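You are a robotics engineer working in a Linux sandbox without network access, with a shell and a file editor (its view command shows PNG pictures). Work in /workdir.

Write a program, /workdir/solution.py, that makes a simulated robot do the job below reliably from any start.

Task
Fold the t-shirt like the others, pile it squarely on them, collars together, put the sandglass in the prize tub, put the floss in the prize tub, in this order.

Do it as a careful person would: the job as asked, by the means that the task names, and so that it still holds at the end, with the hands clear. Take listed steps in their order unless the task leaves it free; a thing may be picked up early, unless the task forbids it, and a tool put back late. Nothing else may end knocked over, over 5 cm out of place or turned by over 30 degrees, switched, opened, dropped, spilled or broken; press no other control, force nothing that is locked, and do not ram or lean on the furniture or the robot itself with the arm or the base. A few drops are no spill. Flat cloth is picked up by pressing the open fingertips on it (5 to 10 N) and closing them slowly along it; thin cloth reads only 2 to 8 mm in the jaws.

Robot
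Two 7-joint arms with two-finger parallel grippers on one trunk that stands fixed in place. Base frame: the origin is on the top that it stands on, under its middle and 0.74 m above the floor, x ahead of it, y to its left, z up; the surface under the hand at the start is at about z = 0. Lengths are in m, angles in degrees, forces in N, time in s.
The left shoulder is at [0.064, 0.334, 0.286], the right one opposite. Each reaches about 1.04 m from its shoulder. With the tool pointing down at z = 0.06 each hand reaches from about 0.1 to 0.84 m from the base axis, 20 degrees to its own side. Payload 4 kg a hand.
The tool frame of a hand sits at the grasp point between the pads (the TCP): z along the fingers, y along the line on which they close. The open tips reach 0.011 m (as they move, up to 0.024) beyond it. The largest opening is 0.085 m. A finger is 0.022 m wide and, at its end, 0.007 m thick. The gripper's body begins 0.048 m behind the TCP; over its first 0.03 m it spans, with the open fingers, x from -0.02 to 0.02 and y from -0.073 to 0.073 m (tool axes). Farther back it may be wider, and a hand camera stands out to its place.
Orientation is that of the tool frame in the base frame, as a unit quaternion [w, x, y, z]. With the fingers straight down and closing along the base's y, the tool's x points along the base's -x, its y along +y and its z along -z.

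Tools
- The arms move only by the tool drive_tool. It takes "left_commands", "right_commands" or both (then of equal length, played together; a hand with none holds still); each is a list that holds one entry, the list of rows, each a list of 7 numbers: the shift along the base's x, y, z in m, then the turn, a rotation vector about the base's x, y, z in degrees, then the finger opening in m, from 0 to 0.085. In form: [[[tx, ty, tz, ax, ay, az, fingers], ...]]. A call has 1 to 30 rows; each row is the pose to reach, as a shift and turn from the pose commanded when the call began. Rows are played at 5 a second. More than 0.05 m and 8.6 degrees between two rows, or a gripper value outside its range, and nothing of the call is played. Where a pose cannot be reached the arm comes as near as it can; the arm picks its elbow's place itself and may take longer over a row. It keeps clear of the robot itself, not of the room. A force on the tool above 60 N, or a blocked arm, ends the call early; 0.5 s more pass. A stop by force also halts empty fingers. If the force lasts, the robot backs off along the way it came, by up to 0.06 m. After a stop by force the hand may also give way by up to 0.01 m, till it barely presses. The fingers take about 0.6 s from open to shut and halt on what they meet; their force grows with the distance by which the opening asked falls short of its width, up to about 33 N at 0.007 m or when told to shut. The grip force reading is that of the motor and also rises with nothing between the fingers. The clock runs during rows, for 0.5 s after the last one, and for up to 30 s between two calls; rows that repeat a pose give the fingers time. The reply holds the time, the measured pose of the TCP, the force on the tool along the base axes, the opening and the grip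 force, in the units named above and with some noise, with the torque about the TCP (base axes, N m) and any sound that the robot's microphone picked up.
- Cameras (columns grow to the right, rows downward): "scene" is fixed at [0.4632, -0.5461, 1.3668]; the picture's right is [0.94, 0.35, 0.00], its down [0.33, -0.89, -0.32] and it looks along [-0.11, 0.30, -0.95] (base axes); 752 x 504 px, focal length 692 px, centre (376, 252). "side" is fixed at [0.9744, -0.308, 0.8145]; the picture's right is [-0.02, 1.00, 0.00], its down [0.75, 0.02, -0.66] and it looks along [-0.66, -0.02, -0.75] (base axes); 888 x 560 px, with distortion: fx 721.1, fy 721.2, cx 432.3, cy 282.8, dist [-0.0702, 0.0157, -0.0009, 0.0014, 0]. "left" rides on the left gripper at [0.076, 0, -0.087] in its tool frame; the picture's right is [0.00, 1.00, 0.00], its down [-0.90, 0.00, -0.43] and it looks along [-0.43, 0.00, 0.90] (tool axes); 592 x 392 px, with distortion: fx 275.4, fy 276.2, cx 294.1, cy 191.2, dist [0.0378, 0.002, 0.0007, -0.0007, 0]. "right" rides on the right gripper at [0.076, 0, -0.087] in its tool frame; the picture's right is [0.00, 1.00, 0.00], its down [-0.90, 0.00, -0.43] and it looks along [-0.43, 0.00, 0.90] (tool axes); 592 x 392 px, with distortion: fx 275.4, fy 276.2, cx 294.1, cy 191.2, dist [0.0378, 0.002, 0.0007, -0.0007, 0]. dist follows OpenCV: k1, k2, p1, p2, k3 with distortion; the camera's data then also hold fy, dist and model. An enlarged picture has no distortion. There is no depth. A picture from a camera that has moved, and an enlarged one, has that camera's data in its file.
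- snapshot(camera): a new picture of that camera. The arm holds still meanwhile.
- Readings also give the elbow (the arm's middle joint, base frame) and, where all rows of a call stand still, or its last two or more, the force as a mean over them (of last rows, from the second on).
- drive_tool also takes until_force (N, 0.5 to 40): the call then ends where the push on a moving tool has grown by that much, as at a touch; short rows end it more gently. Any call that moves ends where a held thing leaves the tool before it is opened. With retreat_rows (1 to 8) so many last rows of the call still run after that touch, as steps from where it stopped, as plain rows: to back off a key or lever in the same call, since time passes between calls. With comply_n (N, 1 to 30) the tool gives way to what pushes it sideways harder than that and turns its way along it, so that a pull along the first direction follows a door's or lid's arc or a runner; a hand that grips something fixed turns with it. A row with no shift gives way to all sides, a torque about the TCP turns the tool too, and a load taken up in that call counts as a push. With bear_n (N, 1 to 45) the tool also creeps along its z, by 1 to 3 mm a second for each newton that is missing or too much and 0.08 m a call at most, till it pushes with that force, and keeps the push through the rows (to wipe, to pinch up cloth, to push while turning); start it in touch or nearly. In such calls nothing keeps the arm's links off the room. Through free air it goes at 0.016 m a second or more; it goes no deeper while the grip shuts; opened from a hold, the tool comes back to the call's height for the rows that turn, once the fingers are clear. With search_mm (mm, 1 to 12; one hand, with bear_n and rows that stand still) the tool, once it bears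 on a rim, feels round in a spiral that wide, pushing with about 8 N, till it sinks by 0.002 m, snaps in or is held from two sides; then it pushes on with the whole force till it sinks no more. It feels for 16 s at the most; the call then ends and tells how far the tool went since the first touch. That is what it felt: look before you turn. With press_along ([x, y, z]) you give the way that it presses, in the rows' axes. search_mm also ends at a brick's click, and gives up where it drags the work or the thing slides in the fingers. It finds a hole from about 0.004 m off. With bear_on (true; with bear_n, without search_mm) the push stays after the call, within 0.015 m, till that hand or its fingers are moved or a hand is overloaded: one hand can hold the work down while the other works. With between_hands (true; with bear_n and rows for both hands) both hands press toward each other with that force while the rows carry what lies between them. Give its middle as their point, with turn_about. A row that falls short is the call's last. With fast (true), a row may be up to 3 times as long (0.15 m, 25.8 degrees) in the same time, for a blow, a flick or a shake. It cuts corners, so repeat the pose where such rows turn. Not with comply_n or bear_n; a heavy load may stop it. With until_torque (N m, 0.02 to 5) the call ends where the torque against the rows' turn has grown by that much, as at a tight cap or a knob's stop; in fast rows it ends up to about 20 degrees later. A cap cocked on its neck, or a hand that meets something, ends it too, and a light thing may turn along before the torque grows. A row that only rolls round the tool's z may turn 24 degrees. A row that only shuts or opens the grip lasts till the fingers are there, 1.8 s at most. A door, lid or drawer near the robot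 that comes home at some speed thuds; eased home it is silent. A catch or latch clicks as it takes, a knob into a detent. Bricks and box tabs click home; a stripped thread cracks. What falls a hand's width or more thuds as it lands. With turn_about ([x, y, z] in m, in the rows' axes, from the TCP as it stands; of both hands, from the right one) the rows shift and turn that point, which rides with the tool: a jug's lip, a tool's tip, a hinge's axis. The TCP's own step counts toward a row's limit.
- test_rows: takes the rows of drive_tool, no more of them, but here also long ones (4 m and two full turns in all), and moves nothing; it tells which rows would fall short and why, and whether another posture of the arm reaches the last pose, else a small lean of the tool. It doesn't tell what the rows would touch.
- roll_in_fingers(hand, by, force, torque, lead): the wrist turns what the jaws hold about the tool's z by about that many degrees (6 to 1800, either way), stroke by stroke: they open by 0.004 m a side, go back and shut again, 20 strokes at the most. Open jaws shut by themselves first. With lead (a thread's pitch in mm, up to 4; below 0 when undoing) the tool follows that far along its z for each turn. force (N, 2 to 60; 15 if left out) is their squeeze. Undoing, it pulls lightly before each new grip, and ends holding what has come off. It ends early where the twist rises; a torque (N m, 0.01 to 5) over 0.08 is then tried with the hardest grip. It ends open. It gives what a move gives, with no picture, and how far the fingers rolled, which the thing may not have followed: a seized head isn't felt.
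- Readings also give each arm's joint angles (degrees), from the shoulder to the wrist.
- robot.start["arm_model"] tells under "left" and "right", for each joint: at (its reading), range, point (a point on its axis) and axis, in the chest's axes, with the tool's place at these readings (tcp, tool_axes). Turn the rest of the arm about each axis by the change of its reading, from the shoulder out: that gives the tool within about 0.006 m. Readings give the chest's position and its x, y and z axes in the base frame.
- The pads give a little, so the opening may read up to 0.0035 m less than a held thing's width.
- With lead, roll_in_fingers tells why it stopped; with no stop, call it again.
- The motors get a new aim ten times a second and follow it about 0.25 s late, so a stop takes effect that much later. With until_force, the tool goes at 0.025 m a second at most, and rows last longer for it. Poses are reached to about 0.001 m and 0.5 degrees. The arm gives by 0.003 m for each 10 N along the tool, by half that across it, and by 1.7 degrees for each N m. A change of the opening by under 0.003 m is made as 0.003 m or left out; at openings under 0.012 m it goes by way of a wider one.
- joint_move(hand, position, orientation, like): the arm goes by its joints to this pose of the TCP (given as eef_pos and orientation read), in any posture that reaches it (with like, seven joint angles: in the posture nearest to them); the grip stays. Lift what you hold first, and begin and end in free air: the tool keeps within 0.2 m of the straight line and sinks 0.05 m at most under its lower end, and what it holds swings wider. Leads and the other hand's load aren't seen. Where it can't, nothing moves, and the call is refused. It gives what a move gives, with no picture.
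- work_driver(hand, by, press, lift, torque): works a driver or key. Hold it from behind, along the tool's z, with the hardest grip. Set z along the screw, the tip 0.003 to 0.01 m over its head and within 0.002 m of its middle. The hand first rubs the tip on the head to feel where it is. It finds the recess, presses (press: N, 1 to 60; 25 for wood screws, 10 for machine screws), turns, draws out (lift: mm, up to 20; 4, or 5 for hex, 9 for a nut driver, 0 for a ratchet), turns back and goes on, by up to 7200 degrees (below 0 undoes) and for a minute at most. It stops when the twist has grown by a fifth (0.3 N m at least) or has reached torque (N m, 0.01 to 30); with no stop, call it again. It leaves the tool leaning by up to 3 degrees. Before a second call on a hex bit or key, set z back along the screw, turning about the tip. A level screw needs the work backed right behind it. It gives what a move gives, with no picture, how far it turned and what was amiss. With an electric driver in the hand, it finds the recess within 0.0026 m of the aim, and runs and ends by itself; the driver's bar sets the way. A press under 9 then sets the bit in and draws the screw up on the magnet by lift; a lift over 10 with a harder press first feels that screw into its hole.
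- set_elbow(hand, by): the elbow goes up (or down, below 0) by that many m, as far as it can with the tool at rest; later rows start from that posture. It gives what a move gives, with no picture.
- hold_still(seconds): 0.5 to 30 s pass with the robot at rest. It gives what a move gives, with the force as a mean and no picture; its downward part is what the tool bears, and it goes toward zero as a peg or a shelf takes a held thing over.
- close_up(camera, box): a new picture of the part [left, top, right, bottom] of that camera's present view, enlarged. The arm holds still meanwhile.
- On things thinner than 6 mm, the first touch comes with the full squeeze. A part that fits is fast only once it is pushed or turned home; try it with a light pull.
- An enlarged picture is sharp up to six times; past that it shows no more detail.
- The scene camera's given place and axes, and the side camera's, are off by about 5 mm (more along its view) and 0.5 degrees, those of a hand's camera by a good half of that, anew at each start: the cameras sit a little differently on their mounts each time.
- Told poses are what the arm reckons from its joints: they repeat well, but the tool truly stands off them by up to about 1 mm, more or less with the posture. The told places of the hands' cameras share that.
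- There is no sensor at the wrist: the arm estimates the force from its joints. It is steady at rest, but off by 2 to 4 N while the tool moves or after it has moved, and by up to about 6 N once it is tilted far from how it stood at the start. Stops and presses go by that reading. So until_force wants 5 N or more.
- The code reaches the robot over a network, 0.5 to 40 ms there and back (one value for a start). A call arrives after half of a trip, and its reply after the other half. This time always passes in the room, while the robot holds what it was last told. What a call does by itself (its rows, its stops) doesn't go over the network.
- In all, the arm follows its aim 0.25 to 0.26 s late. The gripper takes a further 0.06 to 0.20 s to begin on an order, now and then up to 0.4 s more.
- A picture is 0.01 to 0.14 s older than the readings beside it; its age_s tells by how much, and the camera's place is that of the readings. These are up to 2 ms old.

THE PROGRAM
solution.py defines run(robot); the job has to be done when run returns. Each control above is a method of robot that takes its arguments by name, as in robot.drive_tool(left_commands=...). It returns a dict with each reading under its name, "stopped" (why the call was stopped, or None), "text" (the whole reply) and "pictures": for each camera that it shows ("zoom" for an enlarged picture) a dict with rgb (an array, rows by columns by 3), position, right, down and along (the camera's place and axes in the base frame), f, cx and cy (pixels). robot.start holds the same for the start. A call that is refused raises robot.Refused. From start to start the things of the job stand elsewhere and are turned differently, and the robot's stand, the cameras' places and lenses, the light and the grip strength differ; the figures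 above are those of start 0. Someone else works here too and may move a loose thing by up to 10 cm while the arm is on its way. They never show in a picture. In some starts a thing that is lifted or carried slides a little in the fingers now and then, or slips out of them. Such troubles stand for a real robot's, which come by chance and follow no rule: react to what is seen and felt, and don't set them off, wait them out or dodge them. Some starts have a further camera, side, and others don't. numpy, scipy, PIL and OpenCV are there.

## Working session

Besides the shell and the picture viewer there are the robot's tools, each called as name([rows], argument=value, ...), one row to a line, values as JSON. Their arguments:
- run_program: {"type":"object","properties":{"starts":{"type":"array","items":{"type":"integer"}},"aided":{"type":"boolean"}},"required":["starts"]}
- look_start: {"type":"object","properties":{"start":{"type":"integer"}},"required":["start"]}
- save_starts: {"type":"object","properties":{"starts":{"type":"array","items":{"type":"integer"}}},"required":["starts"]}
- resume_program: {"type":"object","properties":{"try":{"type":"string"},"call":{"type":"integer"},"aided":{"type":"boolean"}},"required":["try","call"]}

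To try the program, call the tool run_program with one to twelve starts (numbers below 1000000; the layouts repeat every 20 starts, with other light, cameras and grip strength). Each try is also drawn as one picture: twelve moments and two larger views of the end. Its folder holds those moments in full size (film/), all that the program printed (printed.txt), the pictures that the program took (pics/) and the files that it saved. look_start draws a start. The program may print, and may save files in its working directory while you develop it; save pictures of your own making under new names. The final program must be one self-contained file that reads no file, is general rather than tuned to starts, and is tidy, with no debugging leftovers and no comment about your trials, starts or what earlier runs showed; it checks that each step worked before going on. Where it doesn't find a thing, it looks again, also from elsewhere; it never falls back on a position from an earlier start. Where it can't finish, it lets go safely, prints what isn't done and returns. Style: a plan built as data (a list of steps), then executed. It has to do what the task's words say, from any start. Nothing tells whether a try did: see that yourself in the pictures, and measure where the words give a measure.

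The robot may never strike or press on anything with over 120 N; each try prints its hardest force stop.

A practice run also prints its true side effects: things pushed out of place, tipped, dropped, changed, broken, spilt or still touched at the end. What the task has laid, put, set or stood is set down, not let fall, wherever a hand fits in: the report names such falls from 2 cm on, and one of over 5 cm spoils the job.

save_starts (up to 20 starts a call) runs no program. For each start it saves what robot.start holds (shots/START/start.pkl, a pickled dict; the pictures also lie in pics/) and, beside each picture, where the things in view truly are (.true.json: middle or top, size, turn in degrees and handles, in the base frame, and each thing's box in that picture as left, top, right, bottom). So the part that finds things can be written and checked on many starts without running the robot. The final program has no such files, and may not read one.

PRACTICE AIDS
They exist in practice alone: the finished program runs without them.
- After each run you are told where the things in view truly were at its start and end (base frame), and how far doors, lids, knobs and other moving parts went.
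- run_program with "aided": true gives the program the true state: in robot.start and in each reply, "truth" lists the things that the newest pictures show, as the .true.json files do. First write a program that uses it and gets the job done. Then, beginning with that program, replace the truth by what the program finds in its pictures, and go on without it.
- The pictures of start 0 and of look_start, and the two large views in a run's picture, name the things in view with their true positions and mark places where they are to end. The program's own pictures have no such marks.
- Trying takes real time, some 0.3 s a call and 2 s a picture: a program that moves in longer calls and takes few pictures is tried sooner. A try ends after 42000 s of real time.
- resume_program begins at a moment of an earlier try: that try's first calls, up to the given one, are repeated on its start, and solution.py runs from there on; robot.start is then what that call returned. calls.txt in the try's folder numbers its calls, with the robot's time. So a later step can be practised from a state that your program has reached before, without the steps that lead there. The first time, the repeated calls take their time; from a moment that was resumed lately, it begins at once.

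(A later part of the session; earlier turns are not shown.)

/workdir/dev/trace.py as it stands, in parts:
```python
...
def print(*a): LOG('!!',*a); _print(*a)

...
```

run_program(starts=[382,384,386,387,388,390,391,392,395,398,399,407])

```text
start 382: the program ran to its end; ended at 294 s after 214 calls; force stops 0; side effects: none; picture: runs/064_start382/film.png
truly, at the start (base frame, m): orange t-shirt middle [0.467, -0.079, 0.032], its own corners (two of the hem, then the upper outer ends) [[0.546, -0.075, 0.001], [0.474, -0.083, 0.001], [0.418, 0.019, 0.001], [0.522, -0.156, 0.001]], the middle of its top edge [0.383, -0.057, 0.005], 21% lying open; sandglass middle [0.577, -0.342, 0.041], turned 43.0 degrees; prize tub top [0.447, -0.36, 0.006], turned 78.0 degrees; floss middle [0.622, -0.3, 0.027], turned 43.0 degrees; prize tub middle [0.447, -0.36, 0.019], turned 78.0 degrees; white gift tray middle [0.602, -0.319, 0.006], turned 43.0 degrees
truly, at the end (base frame, m): orange t-shirt middle [0.528, 0.343, 0.065], its own corners (two of the hem, then the upper outer ends) [[0.435, 0.295, 0.061], [0.435, 0.346, 0.071], [0.51, 0.314, 0.061], [0.545, 0.319, 0.069]], the middle of its top edge [0.421, 0.319, 0.059], 26% lying open; sandglass middle [0.423, -0.38, 0.041], turned 78.0 degrees; prize tub top [0.447, -0.36, 0.006], turned 78.0 degrees; floss middle [0.457, -0.341, 0.027], turned 78.0 degrees; folded orange t-shirt middle [0.517, 0.339, 0.041], turned 103.0 degrees; prize tub middle [0.447, -0.36, 0.019], turned 78.0 degrees; folded orange t-shirt middle [0.518, 0.33, 0.02], turned 100.0 degrees; white pile board middle [0.527, 0.338, 0.005], turned 101.0 degrees; white gift tray middle [0.602, -0.319, 0.006],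 turned 43.0 degrees; locker six door middle [0.244, 0.728, 0.367], turned to 0.0 degrees (shut 0.0, open 88.0)
truly, parts that move: locker six door turns from 0 (shut) to 88 (open) degrees: 0 at the start, 0 to 0 on the way, 0 at the end

start 384: the program ran to its end; ended at 330 s after 211 calls; force stops 0; side effects: none; picture: runs/064_start384/film.png
truly, at the start (base frame, m): orange t-shirt middle [0.423, -0.111, 0.032], its own corners (two of the hem, then the upper outer ends) [[0.344, -0.115, 0.001], [0.416, -0.107, 0.001], [0.472, -0.209, 0.001], [0.368, -0.034, 0.001]], the middle of its top edge [0.507, -0.133, 0.005], 20% lying open; sandglass middle [0.582, -0.39, 0.041], turned -132.0 degrees; prize tub top [0.38, -0.437, 0.006], turned 104.0 degrees; floss middle [0.541, -0.436, 0.027], turned -132.0 degrees; prize tub middle [0.38, -0.437, 0.019], turned 104.0 degrees; white gift tray middle [0.559, -0.415, 0.006], turned -132.0 degrees
truly, at the end (base frame, m): orange t-shirt middle [0.435, 0.329, 0.064], its own corners (two of the hem, then the upper outer ends) [[0.331, 0.313, 0.062], [0.353, 0.369, 0.067], [0.448, 0.349, 0.067], [0.418, 0.281, 0.061]], the middle of its top edge [0.333, 0.355, 0.059], 26% lying open; sandglass middle [0.354, -0.423, 0.041], turned 102.0 degrees; prize tub top [0.38, -0.437, 0.006], turned 104.0 degrees; floss middle [0.391, -0.463, 0.027], turned 104.0 degrees; folded orange t-shirt middle [0.426, 0.33, 0.041], turned 81.0 degrees; folded orange t-shirt middle [0.428, 0.332, 0.02], turned 78.0 degrees; white pile board middle [0.436, 0.323, 0.005], turned 79.0 degrees; prize tub middle [0.38, -0.437, 0.019], turned 104.0 degrees; white gift tray middle [0.559, -0.415, 0.006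], turned -132.0 degrees

start 386: the program ran to its end; ended at 363 s after 238 calls; force stops 0; side effects: none; picture: runs/064_start386/film.png
truly, at the start (base frame, m): orange t-shirt middle [0.467, -0.029, 0.032], its own corners (two of the hem, then the upper outer ends) [[0.546, -0.025, 0.001], [0.474, -0.033, 0.001], [0.418, 0.069, 0.001], [0.522, -0.106, 0.001]], the middle of its top edge [0.383, -0.007, 0.005], 21% lying open; sandglass middle [0.62, -0.336, 0.041], turned -88.0 degrees; prize tub top [0.421, -0.337, 0.006], turned 87.0 degrees; floss middle [0.622, -0.398, 0.027], turned -88.0 degrees; prize tub middle [0.421, -0.337, 0.019], turned 87.0 degrees; white gift tray middle [0.621, -0.37, 0.006], turned -88.0 degrees
truly, at the end (base frame, m): orange t-shirt middle [0.506, 0.372, 0.065], its own corners (two of the hem, then the upper outer ends) [[0.407, 0.381, 0.063], [0.443, 0.434, 0.065], [0.537, 0.433, 0.062], [0.489, 0.356, 0.059]], the middle of its top edge [0.409, 0.426, 0.053], 26% lying open; sandglass middle [0.401, -0.31, 0.041], turned 88.0 degrees; prize tub top [0.421, -0.337, 0.006], turned 87.0 degrees; floss middle [0.425, -0.354, 0.027], turned -94.0 degrees; folded orange t-shirt middle [0.494, 0.373, 0.041], turned 66.0 degrees; folded orange t-shirt middle [0.496, 0.364, 0.02], turned 63.0 degrees; prize tub middle [0.421, -0.337, 0.019], turned 87.0 degrees; white pile board middle [0.499, 0.366, 0.005], turned 64.0 degrees; white gift tray middle [0.621, -0.37, 0.006], turned -88.0 degrees

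start 387: the program ran to its end; ended at 349 s after 233 calls; force stops 0; side effects: none; picture: runs/064_start387/film.png
truly, at the start (base frame, m): orange t-shirt middle [0.42, -0.033, 0.035], its own corners (two of the hem, then the upper outer ends) [[0.413, -0.077, 0.001], [0.393, -0.027, 0.002], [0.411, 0.083, 0.001], [0.478, -0.073, 0.001]], the middle of its top edge [0.421, -0.003, 0.056], 18% lying open; sandglass middle [0.539, -0.237, 0.041], turned -90.0 degrees; prize tub top [0.397, -0.289, 0.006], turned 73.0 degrees; floss middle [0.538, -0.299, 0.027], turned -90.0 degrees; prize tub middle [0.397, -0.289, 0.019], turned 73.0 degrees; white gift tray middle [0.539, -0.271, 0.006], turned -90.0 degrees
truly, at the end (base frame, m): orange t-shirt middle [0.497, 0.399, 0.066], its own corners (two of the hem, then the upper outer ends) [[0.396, 0.41, 0.066], [0.411, 0.441, 0.065], [0.493, 0.397, 0.065], [0.496, 0.371, 0.061]], the middle of its top edge [0.384, 0.419, 0.073], 26% lying open; sandglass middle [0.372, -0.307, 0.041], turned -106.0 degrees; prize tub top [0.397, -0.289, 0.006], turned 73.0 degrees; floss middle [0.41, -0.271, 0.027], turned -107.0 degrees; folded orange t-shirt middle [0.501, 0.402, 0.041], turned 80.0 degrees; folded orange t-shirt middle [0.503, 0.403, 0.02], turned 78.0 degrees; white pile board middle [0.511, 0.396, 0.005], turned 79.0 degrees; prize tub middle [0.397, -0.289, 0.019], turned 73.0 degrees; white gift tray middle [0.539, -0.271, 0.006], turned -90.0 degrees
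truly, parts that move: locker six door turns from 0 (shut) to 88 (open) degrees: 0 at the start, 0 to 0 on the way, 0 at the end

start 388: the program ran to its end; ended at 357 s after 249 calls; force stops 0; side effects: none; picture: runs/064_start388/film.png
truly, at the start (base frame, m): orange t-shirt middle [0.473, -0.011, 0.032], its own corners (two of the hem, then the upper outer ends) [[0.394, -0.015, 0.001], [0.466, -0.007, 0.001], [0.522, -0.109, 0.001], [0.418, 0.066, 0.001]], the middle of its top edge [0.557, -0.033, 0.005], 20% lying open; sandglass middle [0.595, -0.368, 0.041], turned 50.0 degrees; prize tub top [0.437, -0.35, 0.006], turned 99.0 degrees; floss middle [0.635, -0.321, 0.027], turned 50.0 degrees; prize tub middle [0.437, -0.35, 0.019], turned 99.0 degrees; white gift tray middle [0.617, -0.342, 0.006], turned 50.0 degrees
truly, at the end (base frame, m): orange t-shirt middle [0.511, 0.4, 0.065], its own corners (two of the hem, then the upper outer ends) [[0.414, 0.384, 0.055], [0.411, 0.452, 0.062], [0.527, 0.445, 0.06], [0.471, 0.402, 0.067]], the middle of its top edge [0.401, 0.415, 0.054], 26% lying open; sandglass middle [0.419, -0.328, 0.041], turned -82.0 degrees; prize tub top [0.437, -0.35, 0.006], turned 99.0 degrees; floss middle [0.449, -0.37, 0.027], turned -81.0 degrees; folded orange t-shirt middle [0.498, 0.398, 0.041], turned 85.0 degrees; folded orange t-shirt middle [0.499, 0.399, 0.02], turned 82.0 degrees; prize tub middle [0.437, -0.35, 0.019], turned 99.0 degrees; white pile board middle [0.508, 0.394, 0.005], turned 84.0 degrees; white gift tray middle [0.617, -0.342, 0.006], turned 50.0 degrees

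start 390: the program ran to its end; ended at 452 s after 281 calls; force stops 0; side effects: none; picture: runs/064_start390/film.png
truly, at the start (base frame, m): orange t-shirt middle [0.47, -0.033, 0.035], its own corners (two of the hem, then the upper outer ends) [[0.463, -0.077, 0.001], [0.443, -0.027, 0.002], [0.461, 0.083, 0.001], [0.528, -0.073, 0.001]], the middle of its top edge [0.471, -0.003, 0.056], 18% lying open; sandglass middle [0.63, -0.298, 0.041], turned 146.0 degrees; prize tub top [0.425, -0.341, 0.006], turned 104.0 degrees; floss middle [0.579, -0.263, 0.027], turned 146.0 degrees; prize tub middle [0.425, -0.341, 0.019], turned 104.0 degrees; white gift tray middle [0.602, -0.279, 0.006], turned 146.0 degrees
truly, at the end (base frame, m): orange t-shirt middle [0.473, 0.374, 0.064], its own corners (two of the hem, then the upper outer ends) [[0.374, 0.381, 0.062], [0.398, 0.44, 0.064], [0.433, 0.383, 0.065], [0.435, 0.321, 0.061]], the middle of its top edge [0.371, 0.42, 0.053], 28% lying open; sandglass middle [0.414, -0.37, 0.041], turned 104.0 degrees; prize tub top [0.425, -0.341, 0.006], turned 104.0 degrees; floss middle [0.425, -0.32, 0.027], turned 103.0 degrees; folded orange t-shirt middle [0.471, 0.374, 0.041], turned 64.0 degrees; folded orange t-shirt middle [0.473, 0.365, 0.02], turned 62.0 degrees; prize tub middle [0.425, -0.341, 0.019], turned 104.0 degrees; white pile board middle [0.484, 0.365, 0.005], turned 65.0 degrees; white gift tray middle [0.602, -0.279, 0.006], turned 146.0 degrees

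start 391: the program ran to its end; ended at 411 s after 273 calls; force stops 0; side effects: none; picture: runs/064_start391/film.png
truly, at the start (base frame, m): orange t-shirt middle [0.47, 0.043, 0.035], its own corners (two of the hem, then the upper outer ends) [[0.477, 0.087, 0.001], [0.497, 0.037, 0.002], [0.479, -0.073, 0.001], [0.412, 0.083, 0.001]], the middle of its top edge [0.469, 0.013, 0.056], 19% lying open; sandglass middle [0.605, -0.257, 0.041], turned -84.0 degrees; prize tub top [0.463, -0.288, 0.006], turned 92.0 degrees; floss middle [0.612, -0.319, 0.027], turned -84.0 degrees; prize tub middle [0.463, -0.288, 0.019], turned 92.0 degrees; white gift tray middle [0.609, -0.291, 0.006], turned -84.0 degrees
truly, at the end (base frame, m): orange t-shirt middle [0.49, 0.421, 0.065], its own corners (two of the hem, then the upper outer ends) [[0.387, 0.409, 0.066], [0.396, 0.471, 0.063], [0.46, 0.414, 0.068], [0.492, 0.373, 0.06]], the middle of its top edge [0.391, 0.445, 0.068], 26% lying open; sandglass middle [0.447, -0.262, 0.041], turned -88.0 degrees; prize tub top [0.463, -0.288, 0.006], turned 92.0 degrees; floss middle [0.472, -0.31, 0.027], turned 92.0 degrees; folded orange t-shirt middle [0.482, 0.422, 0.041], turned 77.0 degrees; folded orange t-shirt middle [0.484, 0.42, 0.02], turned 74.0 degrees; white pile board middle [0.493, 0.416, 0.005], turned 75.0 degrees; prize tub middle [0.463, -0.288, 0.019], turned 92.0 degrees; white gift tray middle [0.609, -0.291, 0.006], turned -84.0 degrees

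start 392: the program ran to its end; ended at 395 s after 245 calls; force stops 0; side effects: none; picture: runs/064_start392/film.png
truly, at the start (base frame, m): orange t-shirt middle [0.367, -0.079, 0.032], its own corners (two of the hem, then the upper outer ends) [[0.446, -0.075, 0.001], [0.374, -0.083, 0.001], [0.318, 0.019, 0.001], [0.422, -0.156, 0.001]], the middle of its top edge [0.283, -0.057, 0.005], 21% lying open; sandglass middle [0.501, -0.4, 0.041], turned -66.0 degrees; prize tub top [0.327, -0.398, 0.006], turned 94.0 degrees; floss middle [0.526, -0.457, 0.027], turned -66.0 degrees; white gift tray middle [0.515, -0.431, 0.006], turned -66.0 degrees; prize tub middle [0.327, -0.398, 0.019], turned 94.0 degrees
truly, at the end (base frame, m): orange t-shirt middle [0.397, 0.334, 0.064], its own corners (two of the hem, then the upper outer ends) [[0.303, 0.29, 0.062], [0.302, 0.335, 0.059], [0.391, 0.337, 0.064], [0.385, 0.364, 0.068]], the middle of its top edge [0.283, 0.334, 0.055], 27% lying open; sandglass middle [0.313, -0.373, 0.041], turned -86.0 degrees; prize tub top [0.327, -0.398, 0.006], turned 94.0 degrees; floss middle [0.339, -0.417, 0.027], turned -86.0 degrees; folded orange t-shirt middle [0.394, 0.326, 0.041], turned 96.0 degrees; folded orange t-shirt middle [0.394, 0.319, 0.02], turned 93.0 degrees; white pile board middle [0.408, 0.324, 0.005], turned 94.0 degrees; white gift tray middle [0.515, -0.431, 0.006], turned -66.0 degrees; prize tub middle [0.327, -0.398, 0.019], turned 94.0 degrees

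start 395: the program ran to its end; ended at 370 s after 250 calls; force stops 0; side effects: none; picture: runs/064_start395/film.png
truly, at the start (base frame, m): orange t-shirt middle [0.473, -0.011, 0.032], its own corners (two of the hem, then the upper outer ends) [[0.394, -0.015, 0.001], [0.466, -0.007, 0.001], [0.522, -0.109, 0.001], [0.418, 0.066, 0.001]], the middle of its top edge [0.557, -0.033, 0.005], 20% lying open; sandglass middle [0.574, -0.329, 0.041], turned 83.0 degrees; prize tub top [0.448, -0.286, 0.006], turned 86.0 degrees; floss middle [0.582, -0.267, 0.027], turned 83.0 degrees; prize tub middle [0.448, -0.286, 0.019], turned 86.0 degrees; white gift tray middle [0.578, -0.295, 0.006], turned 83.0 degrees
truly, at the end (base frame, m): orange t-shirt middle [0.541, 0.424, 0.064], its own corners (two of the hem, then the upper outer ends) [[0.449, 0.37, 0.064], [0.439, 0.437, 0.062], [0.535, 0.454, 0.062], [0.54, 0.368, 0.062]], the middle of its top edge [0.438, 0.4, 0.054], 27% lying open; sandglass middle [0.431, -0.312, 0.041], turned 96.0 degrees; prize tub top [0.448, -0.286, 0.006], turned 86.0 degrees; floss middle [0.461, -0.265, 0.027], turned 86.0 degrees; folded orange t-shirt middle [0.528, 0.424, 0.041], turned 100.0 degrees; folded orange t-shirt middle [0.529, 0.414, 0.02], turned 97.0 degrees; prize tub middle [0.448, -0.286, 0.019], turned 86.0 degrees; white pile board middle [0.538, 0.42, 0.005], turned 98.0 degrees; white gift tray middle [0.578, -0.295, 0.006], turned 83.0 degrees
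truly, parts that move: locker six door turns from 0 (shut) to 88 (open) degrees: 0 at the start, 0 to 0 on the way, 0 at the end

start 398: the program ran to its end; ended at 362 s after 242 calls; force stops 0; side effects: none; picture: runs/064_start398/film.png
truly, at the start (base frame, m): orange t-shirt middle [0.47, 0.043, 0.035], its own corners (two of the hem, then the upper outer ends) [[0.477, 0.087, 0.001], [0.497, 0.037, 0.002], [0.479, -0.073, 0.001], [0.412, 0.083, 0.001]], the middle of its top edge [0.469, 0.013, 0.056], 19% lying open; sandglass middle [0.583, -0.316, 0.041], turned 19.0 degrees; prize tub top [0.451, -0.251, 0.006], turned 79.0 degrees; floss middle [0.641, -0.296, 0.027], turned 19.0 degrees; prize tub middle [0.451, -0.251, 0.019], turned 79.0 degrees; white gift tray middle [0.615, -0.305, 0.006], turned 19.0 degrees
truly, at the end (base frame, m): orange t-shirt middle [0.495, 0.484, 0.066], its own corners (two of the hem, then the upper outer ends) [[0.401, 0.444, 0.063], [0.399, 0.478, 0.059], [0.478, 0.514, 0.063], [0.487, 0.453, 0.074]], the middle of its top edge [0.394, 0.463, 0.077], 24% lying open; sandglass middle [0.439, -0.222, 0.041], turned 79.0 degrees; prize tub top [0.451, -0.251, 0.006], turned 79.0 degrees; floss middle [0.455, -0.272, 0.027], turned 79.0 degrees; folded orange t-shirt middle [0.485, 0.482, 0.041], turned 96.0 degrees; folded orange t-shirt middle [0.485, 0.475, 0.02], turned 94.0 degrees; prize tub middle [0.451, -0.251, 0.019], turned 79.0 degrees; white pile board middle [0.493, 0.479, 0.005], turned 95.0 degrees; white gift tray middle [0.615, -0.305, 0.006], turned 19.0 degrees

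start 399: the program ran to its end; ended at 594 s after 395 calls; force stops 0; side effects: none; picture: runs/064_start399/film.png
truly, at the start (base frame, m): orange t-shirt middle [0.47, 0.017, 0.035], its own corners (two of the hem, then the upper outer ends) [[0.463, -0.027, 0.001], [0.443, 0.023, 0.002], [0.461, 0.133, 0.001], [0.528, -0.023, 0.001]], the middle of its top edge [0.471, 0.047, 0.056], 18% lying open; sandglass middle [0.656, -0.346, 0.041], turned -140.0 degrees; prize tub top [0.456, -0.236, 0.006], turned 88.0 degrees; floss middle [0.609, -0.386, 0.027], turned -140.0 degrees; prize tub middle [0.456, -0.236, 0.019], turned 88.0 degrees; white gift tray middle [0.63, -0.368, 0.006], turned -140.0 degrees
truly, at the end (base frame, m): orange t-shirt middle [0.568, 0.42, 0.065], its own corners (two of the hem, then the upper outer ends) [[0.471, 0.403, 0.059], [0.481, 0.466, 0.064], [0.555, 0.413, 0.058], [0.559, 0.38, 0.062]], the middle of its top edge [0.458, 0.43, 0.053], 26% lying open; sandglass middle [0.441, -0.212, 0.041], turned -94.0 degrees; prize tub top [0.456, -0.236, 0.006], turned 88.0 degrees; floss middle [0.465, -0.258, 0.027], turned -92.0 degrees; folded orange t-shirt middle [0.566, 0.426, 0.041], turned 90.0 degrees; folded orange t-shirt middle [0.568, 0.424, 0.02], turned 87.0 degrees; prize tub middle [0.456, -0.236, 0.019], turned 88.0 degrees; white pile board middle [0.581, 0.422, 0.005], turned 87.0 degrees; white gift tray middle [0.63, -0.368, 0.006], turned -140.0 degrees
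truly, parts that move: locker six door turns from 0 (shut) to 88 (open) degrees: 0 at the start, 0 to 0 on the way, 0 at the end
smooth its collar onto the others: the front of the folded shirt does not lie over the others
spread the t-shirt face down: the shirt had to be taken off the pile

start 407: the program ran to its end; ended at 298 s after 197 calls; force stops 0; side effects: none; picture: runs/064_start407/film.png
truly, at the start (base frame, m): orange t-shirt middle [0.42, -0.033, 0.035], its own corners (two of the hem, then the upper outer ends) [[0.413, -0.077, 0.001], [0.393, -0.027, 0.002], [0.411, 0.083, 0.001], [0.478, -0.073, 0.001]], the middle of its top edge [0.421, -0.003, 0.056], 18% lying open; sandglass middle [0.539, -0.237, 0.041], turned -90.0 degrees; prize tub top [0.397, -0.289, 0.006], turned 73.0 degrees; floss middle [0.538, -0.299, 0.027], turned -90.0 degrees; prize tub middle [0.397, -0.289, 0.019], turned 73.0 degrees; white gift tray middle [0.539, -0.271, 0.006], turned -90.0 degrees
truly, at the end (base frame, m): orange t-shirt middle [0.516, 0.399, 0.064], its own corners (two of the hem, then the upper outer ends) [[0.407, 0.396, 0.064], [0.429, 0.455, 0.06], [0.536, 0.421, 0.056], [0.504, 0.359, 0.061]], the middle of its top edge [0.402, 0.409, 0.063], 27% lying open; sandglass middle [0.372, -0.308, 0.041], turned -106.0 degrees; prize tub top [0.397, -0.289, 0.006], turned 73.0 degrees; floss middle [0.408, -0.27, 0.027], turned -106.0 degrees; folded orange t-shirt middle [0.501, 0.403, 0.041], turned 80.0 degrees; folded orange t-shirt middle [0.503, 0.403, 0.02], turned 77.0 degrees; white pile board middle [0.511, 0.396, 0.005], turned 79.0 degrees; prize tub middle [0.397, -0.289, 0.019], turned 73.0 degrees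; white gift tray middle [0.539, -0.271, 0.006], turned -90.0 degrees
truly, parts that move: locker six door turns from 0 (shut) to 88 (open) degrees: 0 at the start, 0 to 0 on the way, 0 at the end
```

```bash
cd /workdir && cmp solution.py old/clean_064.py && echo unchanged; python3 dev/meas.py 064 382:0.517,0.339,103,0.527,0.338 384:0.426,0.33,81,0.436,0.323 386:0.494,0.373,66,0.499,0.366 387:0.501,0.402,80,0.511,0.396 388:0.498,0.398,85,0.508,0.394 390:0.471,0.374,64,0.484,0.365 391:0.482,0.422,77,0.493,0.416 392:0.394,0.326,96,0.408,0.324 395:0.528,0.424,100,0.538,0.42 398:0.485,0.482,96,0.493,0.479 399:0.566,0.426,90,0.581,0.422 407:0.501,0.403,80,0.511,0.396 | grep board.0
python3 - <<'E'
import numpy as np
D={382:((.447,-.36,78),(.423,-.38),(.457,-.341)),384:((.38,-.437,104),(.354,-.423),(.391,-.463)),386:((.421,-.337,87),(.401,-.31),(.425,-.354)),387:((.397,-.289,73),(.372,-.307),(.41,-.271)),388:((.437,-.35,99),(.419,-.328),(.449,-.37)),390:((.425,-.341,104),(.414,-.37),(.425,-.32)),391:((.463,-.288,92),(.447,-.262),(.472,-.31)),392:((.327,-.398,94),(.313,-.373),(.339,-.417)),395:((.448,-.286,86),(.431,-.312),(.461,-.265)),398:((.451,-.251,79),(.439,-.222),(.455,-.272)),399:((.456,-.236,88),(.441,-.212),(.465,-.258)),407:((.397,-.289,73),(.372,-.308),(.408,-.27))}
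for s,(t,a,b) in D.items():
    u=np.array([np.cos(np.radians(t[2])),np.sin(np.radians(t[2]))]); v=np.array([-u[1],u[0]])
    print(s,*[np.round([(np.array(p)-t[:2])@u,(np.array(p)-t[:2])@v],3) for p in (a,b)])
E
```

```text
unchanged
382 board 0.250 0.220 True bias [ 0.003 -0.001] beyond pile edges (mm): collar -2 fold 0 right -1 left 1
384 board 0.250 0.220 True bias [-0.     0.002] beyond pile edges (mm): collar -1 fold -6 right -3 left -3
386 board 0.250 0.220 True bias [0.003 0.004] beyond pile edges (mm): collar 2 fold -0 right -0 left -3
387 board 0.250 0.220 True bias [-0.001  0.005] beyond pile edges (mm): collar 12 fold -7 right 5 left -4
388 board 0.250 0.220 True bias [0.002 0.006] beyond pile edges (mm): collar -9 fold 2 right 3 left -3
390 board 0.250 0.220 True bias [-0.002  0.002] beyond pile edges (mm): collar 8 fold -6 right 5 left 8
391 board 0.250 0.220 True bias [-0.001 -0.004] beyond pile edges (mm): collar 1 fold -5 right -3 left -1
392 board 0.250 0.220 True bias [-0.004  0.002] beyond pile edges (mm): collar 5 fold -7 right -6 left 7
395 board 0.250 0.220 True bias [-0.     0.005] beyond pile edges (mm): collar -1 fold 1 right 0 left -5
398 board 0.250 0.220 True bias [0.003 0.004] beyond pile edges (mm): collar -3 fold -5 right -6 left -7
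399 board 0.250 0.220 True bias [-0.002 -0.   ] beyond pile edges (mm): collar 5 fold -8 right -1 left -8
407 board 0.250 0.220 True bias [0.002 0.007] beyond pile edges (mm): collar -14 fold 5 right 5 left 3
382 [-0.025  0.019] [ 0.021 -0.006]
384 [0.02  0.022] [-0.028 -0.004]
386 [0.026 0.021] [-0.017 -0.005]
387 [-0.025  0.019] [ 0.021 -0.007]
388 [0.025 0.014] [-0.022 -0.009]
390 [-0.025  0.018] [ 0.02  -0.005]
391 [0.027 0.015] [-0.022 -0.008]
392 [0.026 0.012] [-0.02  -0.011]
395 [-0.027  0.015] [ 0.022 -0.012]
398 [0.026 0.017] [-0.02  -0.008]
399 [0.023 0.016] [-0.022 -0.01 ]
407 [-0.025  0.018] [ 0.021 -0.005]
```

View /workdir/v/m.png

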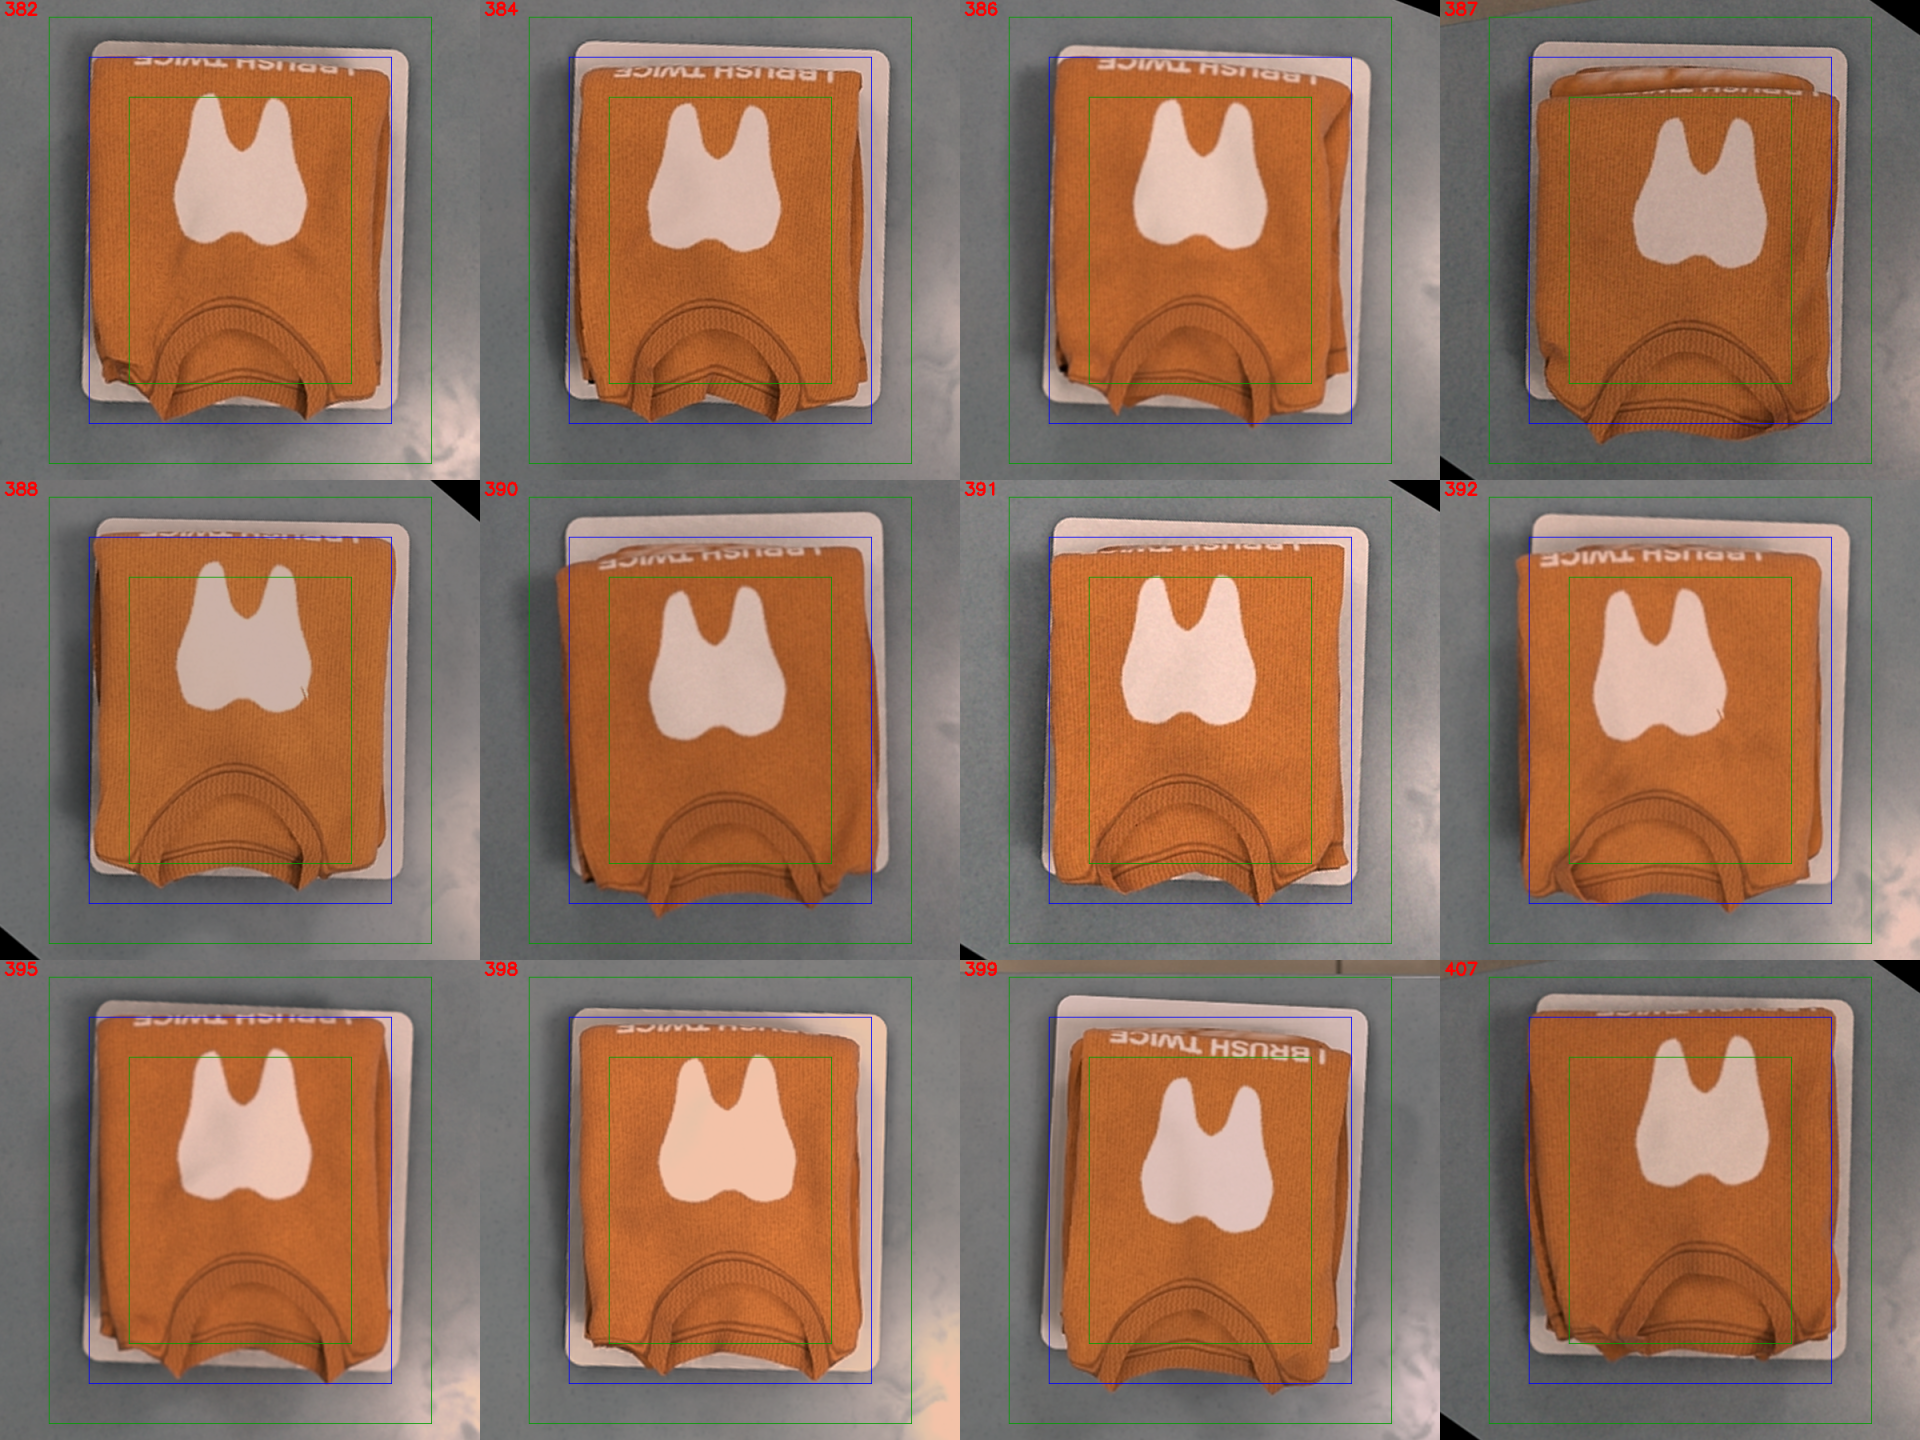

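View /workdir/runs/064_start398/film.png

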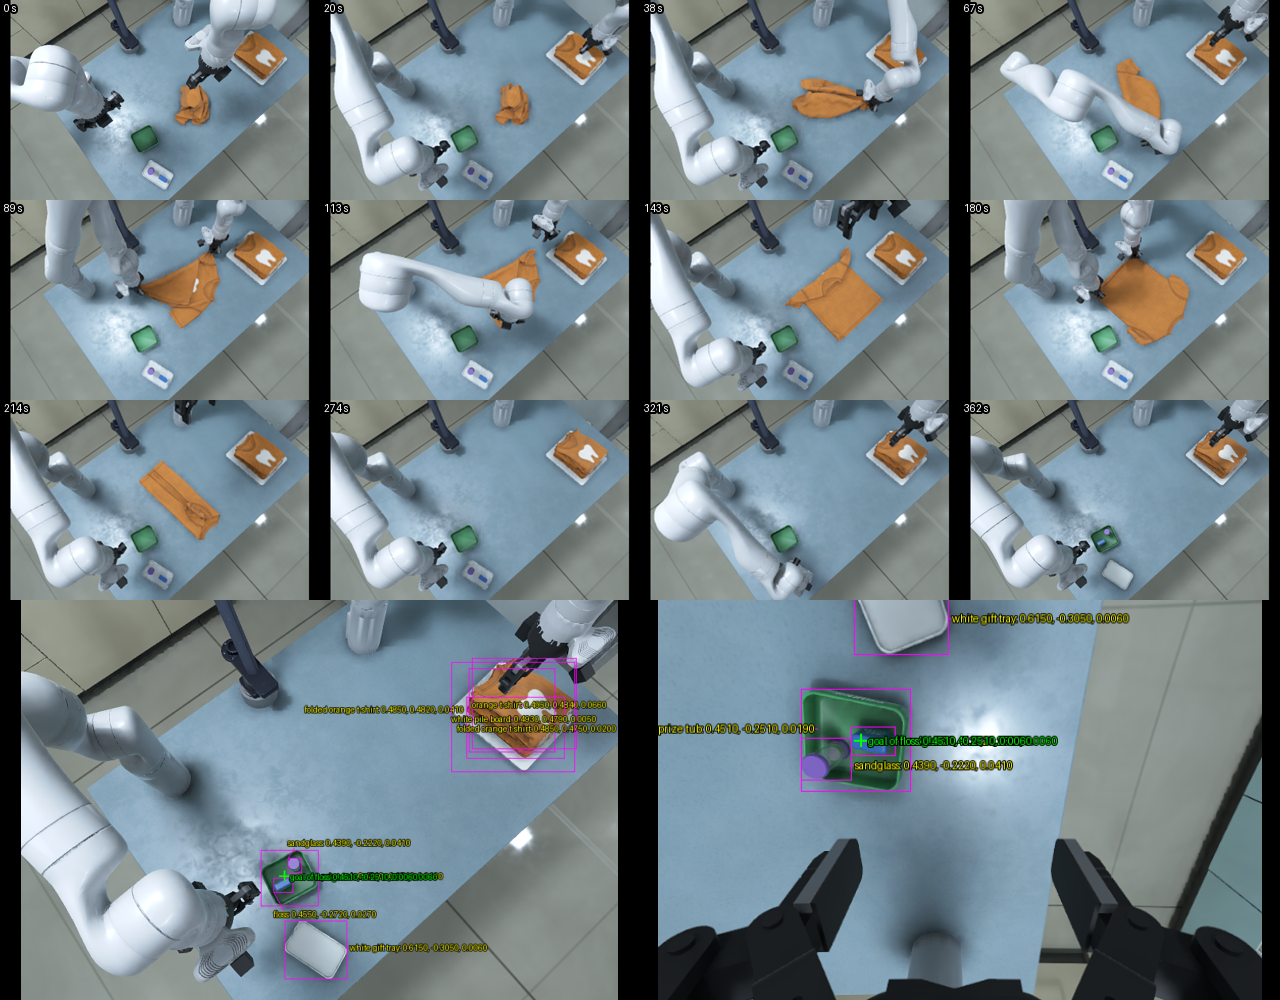

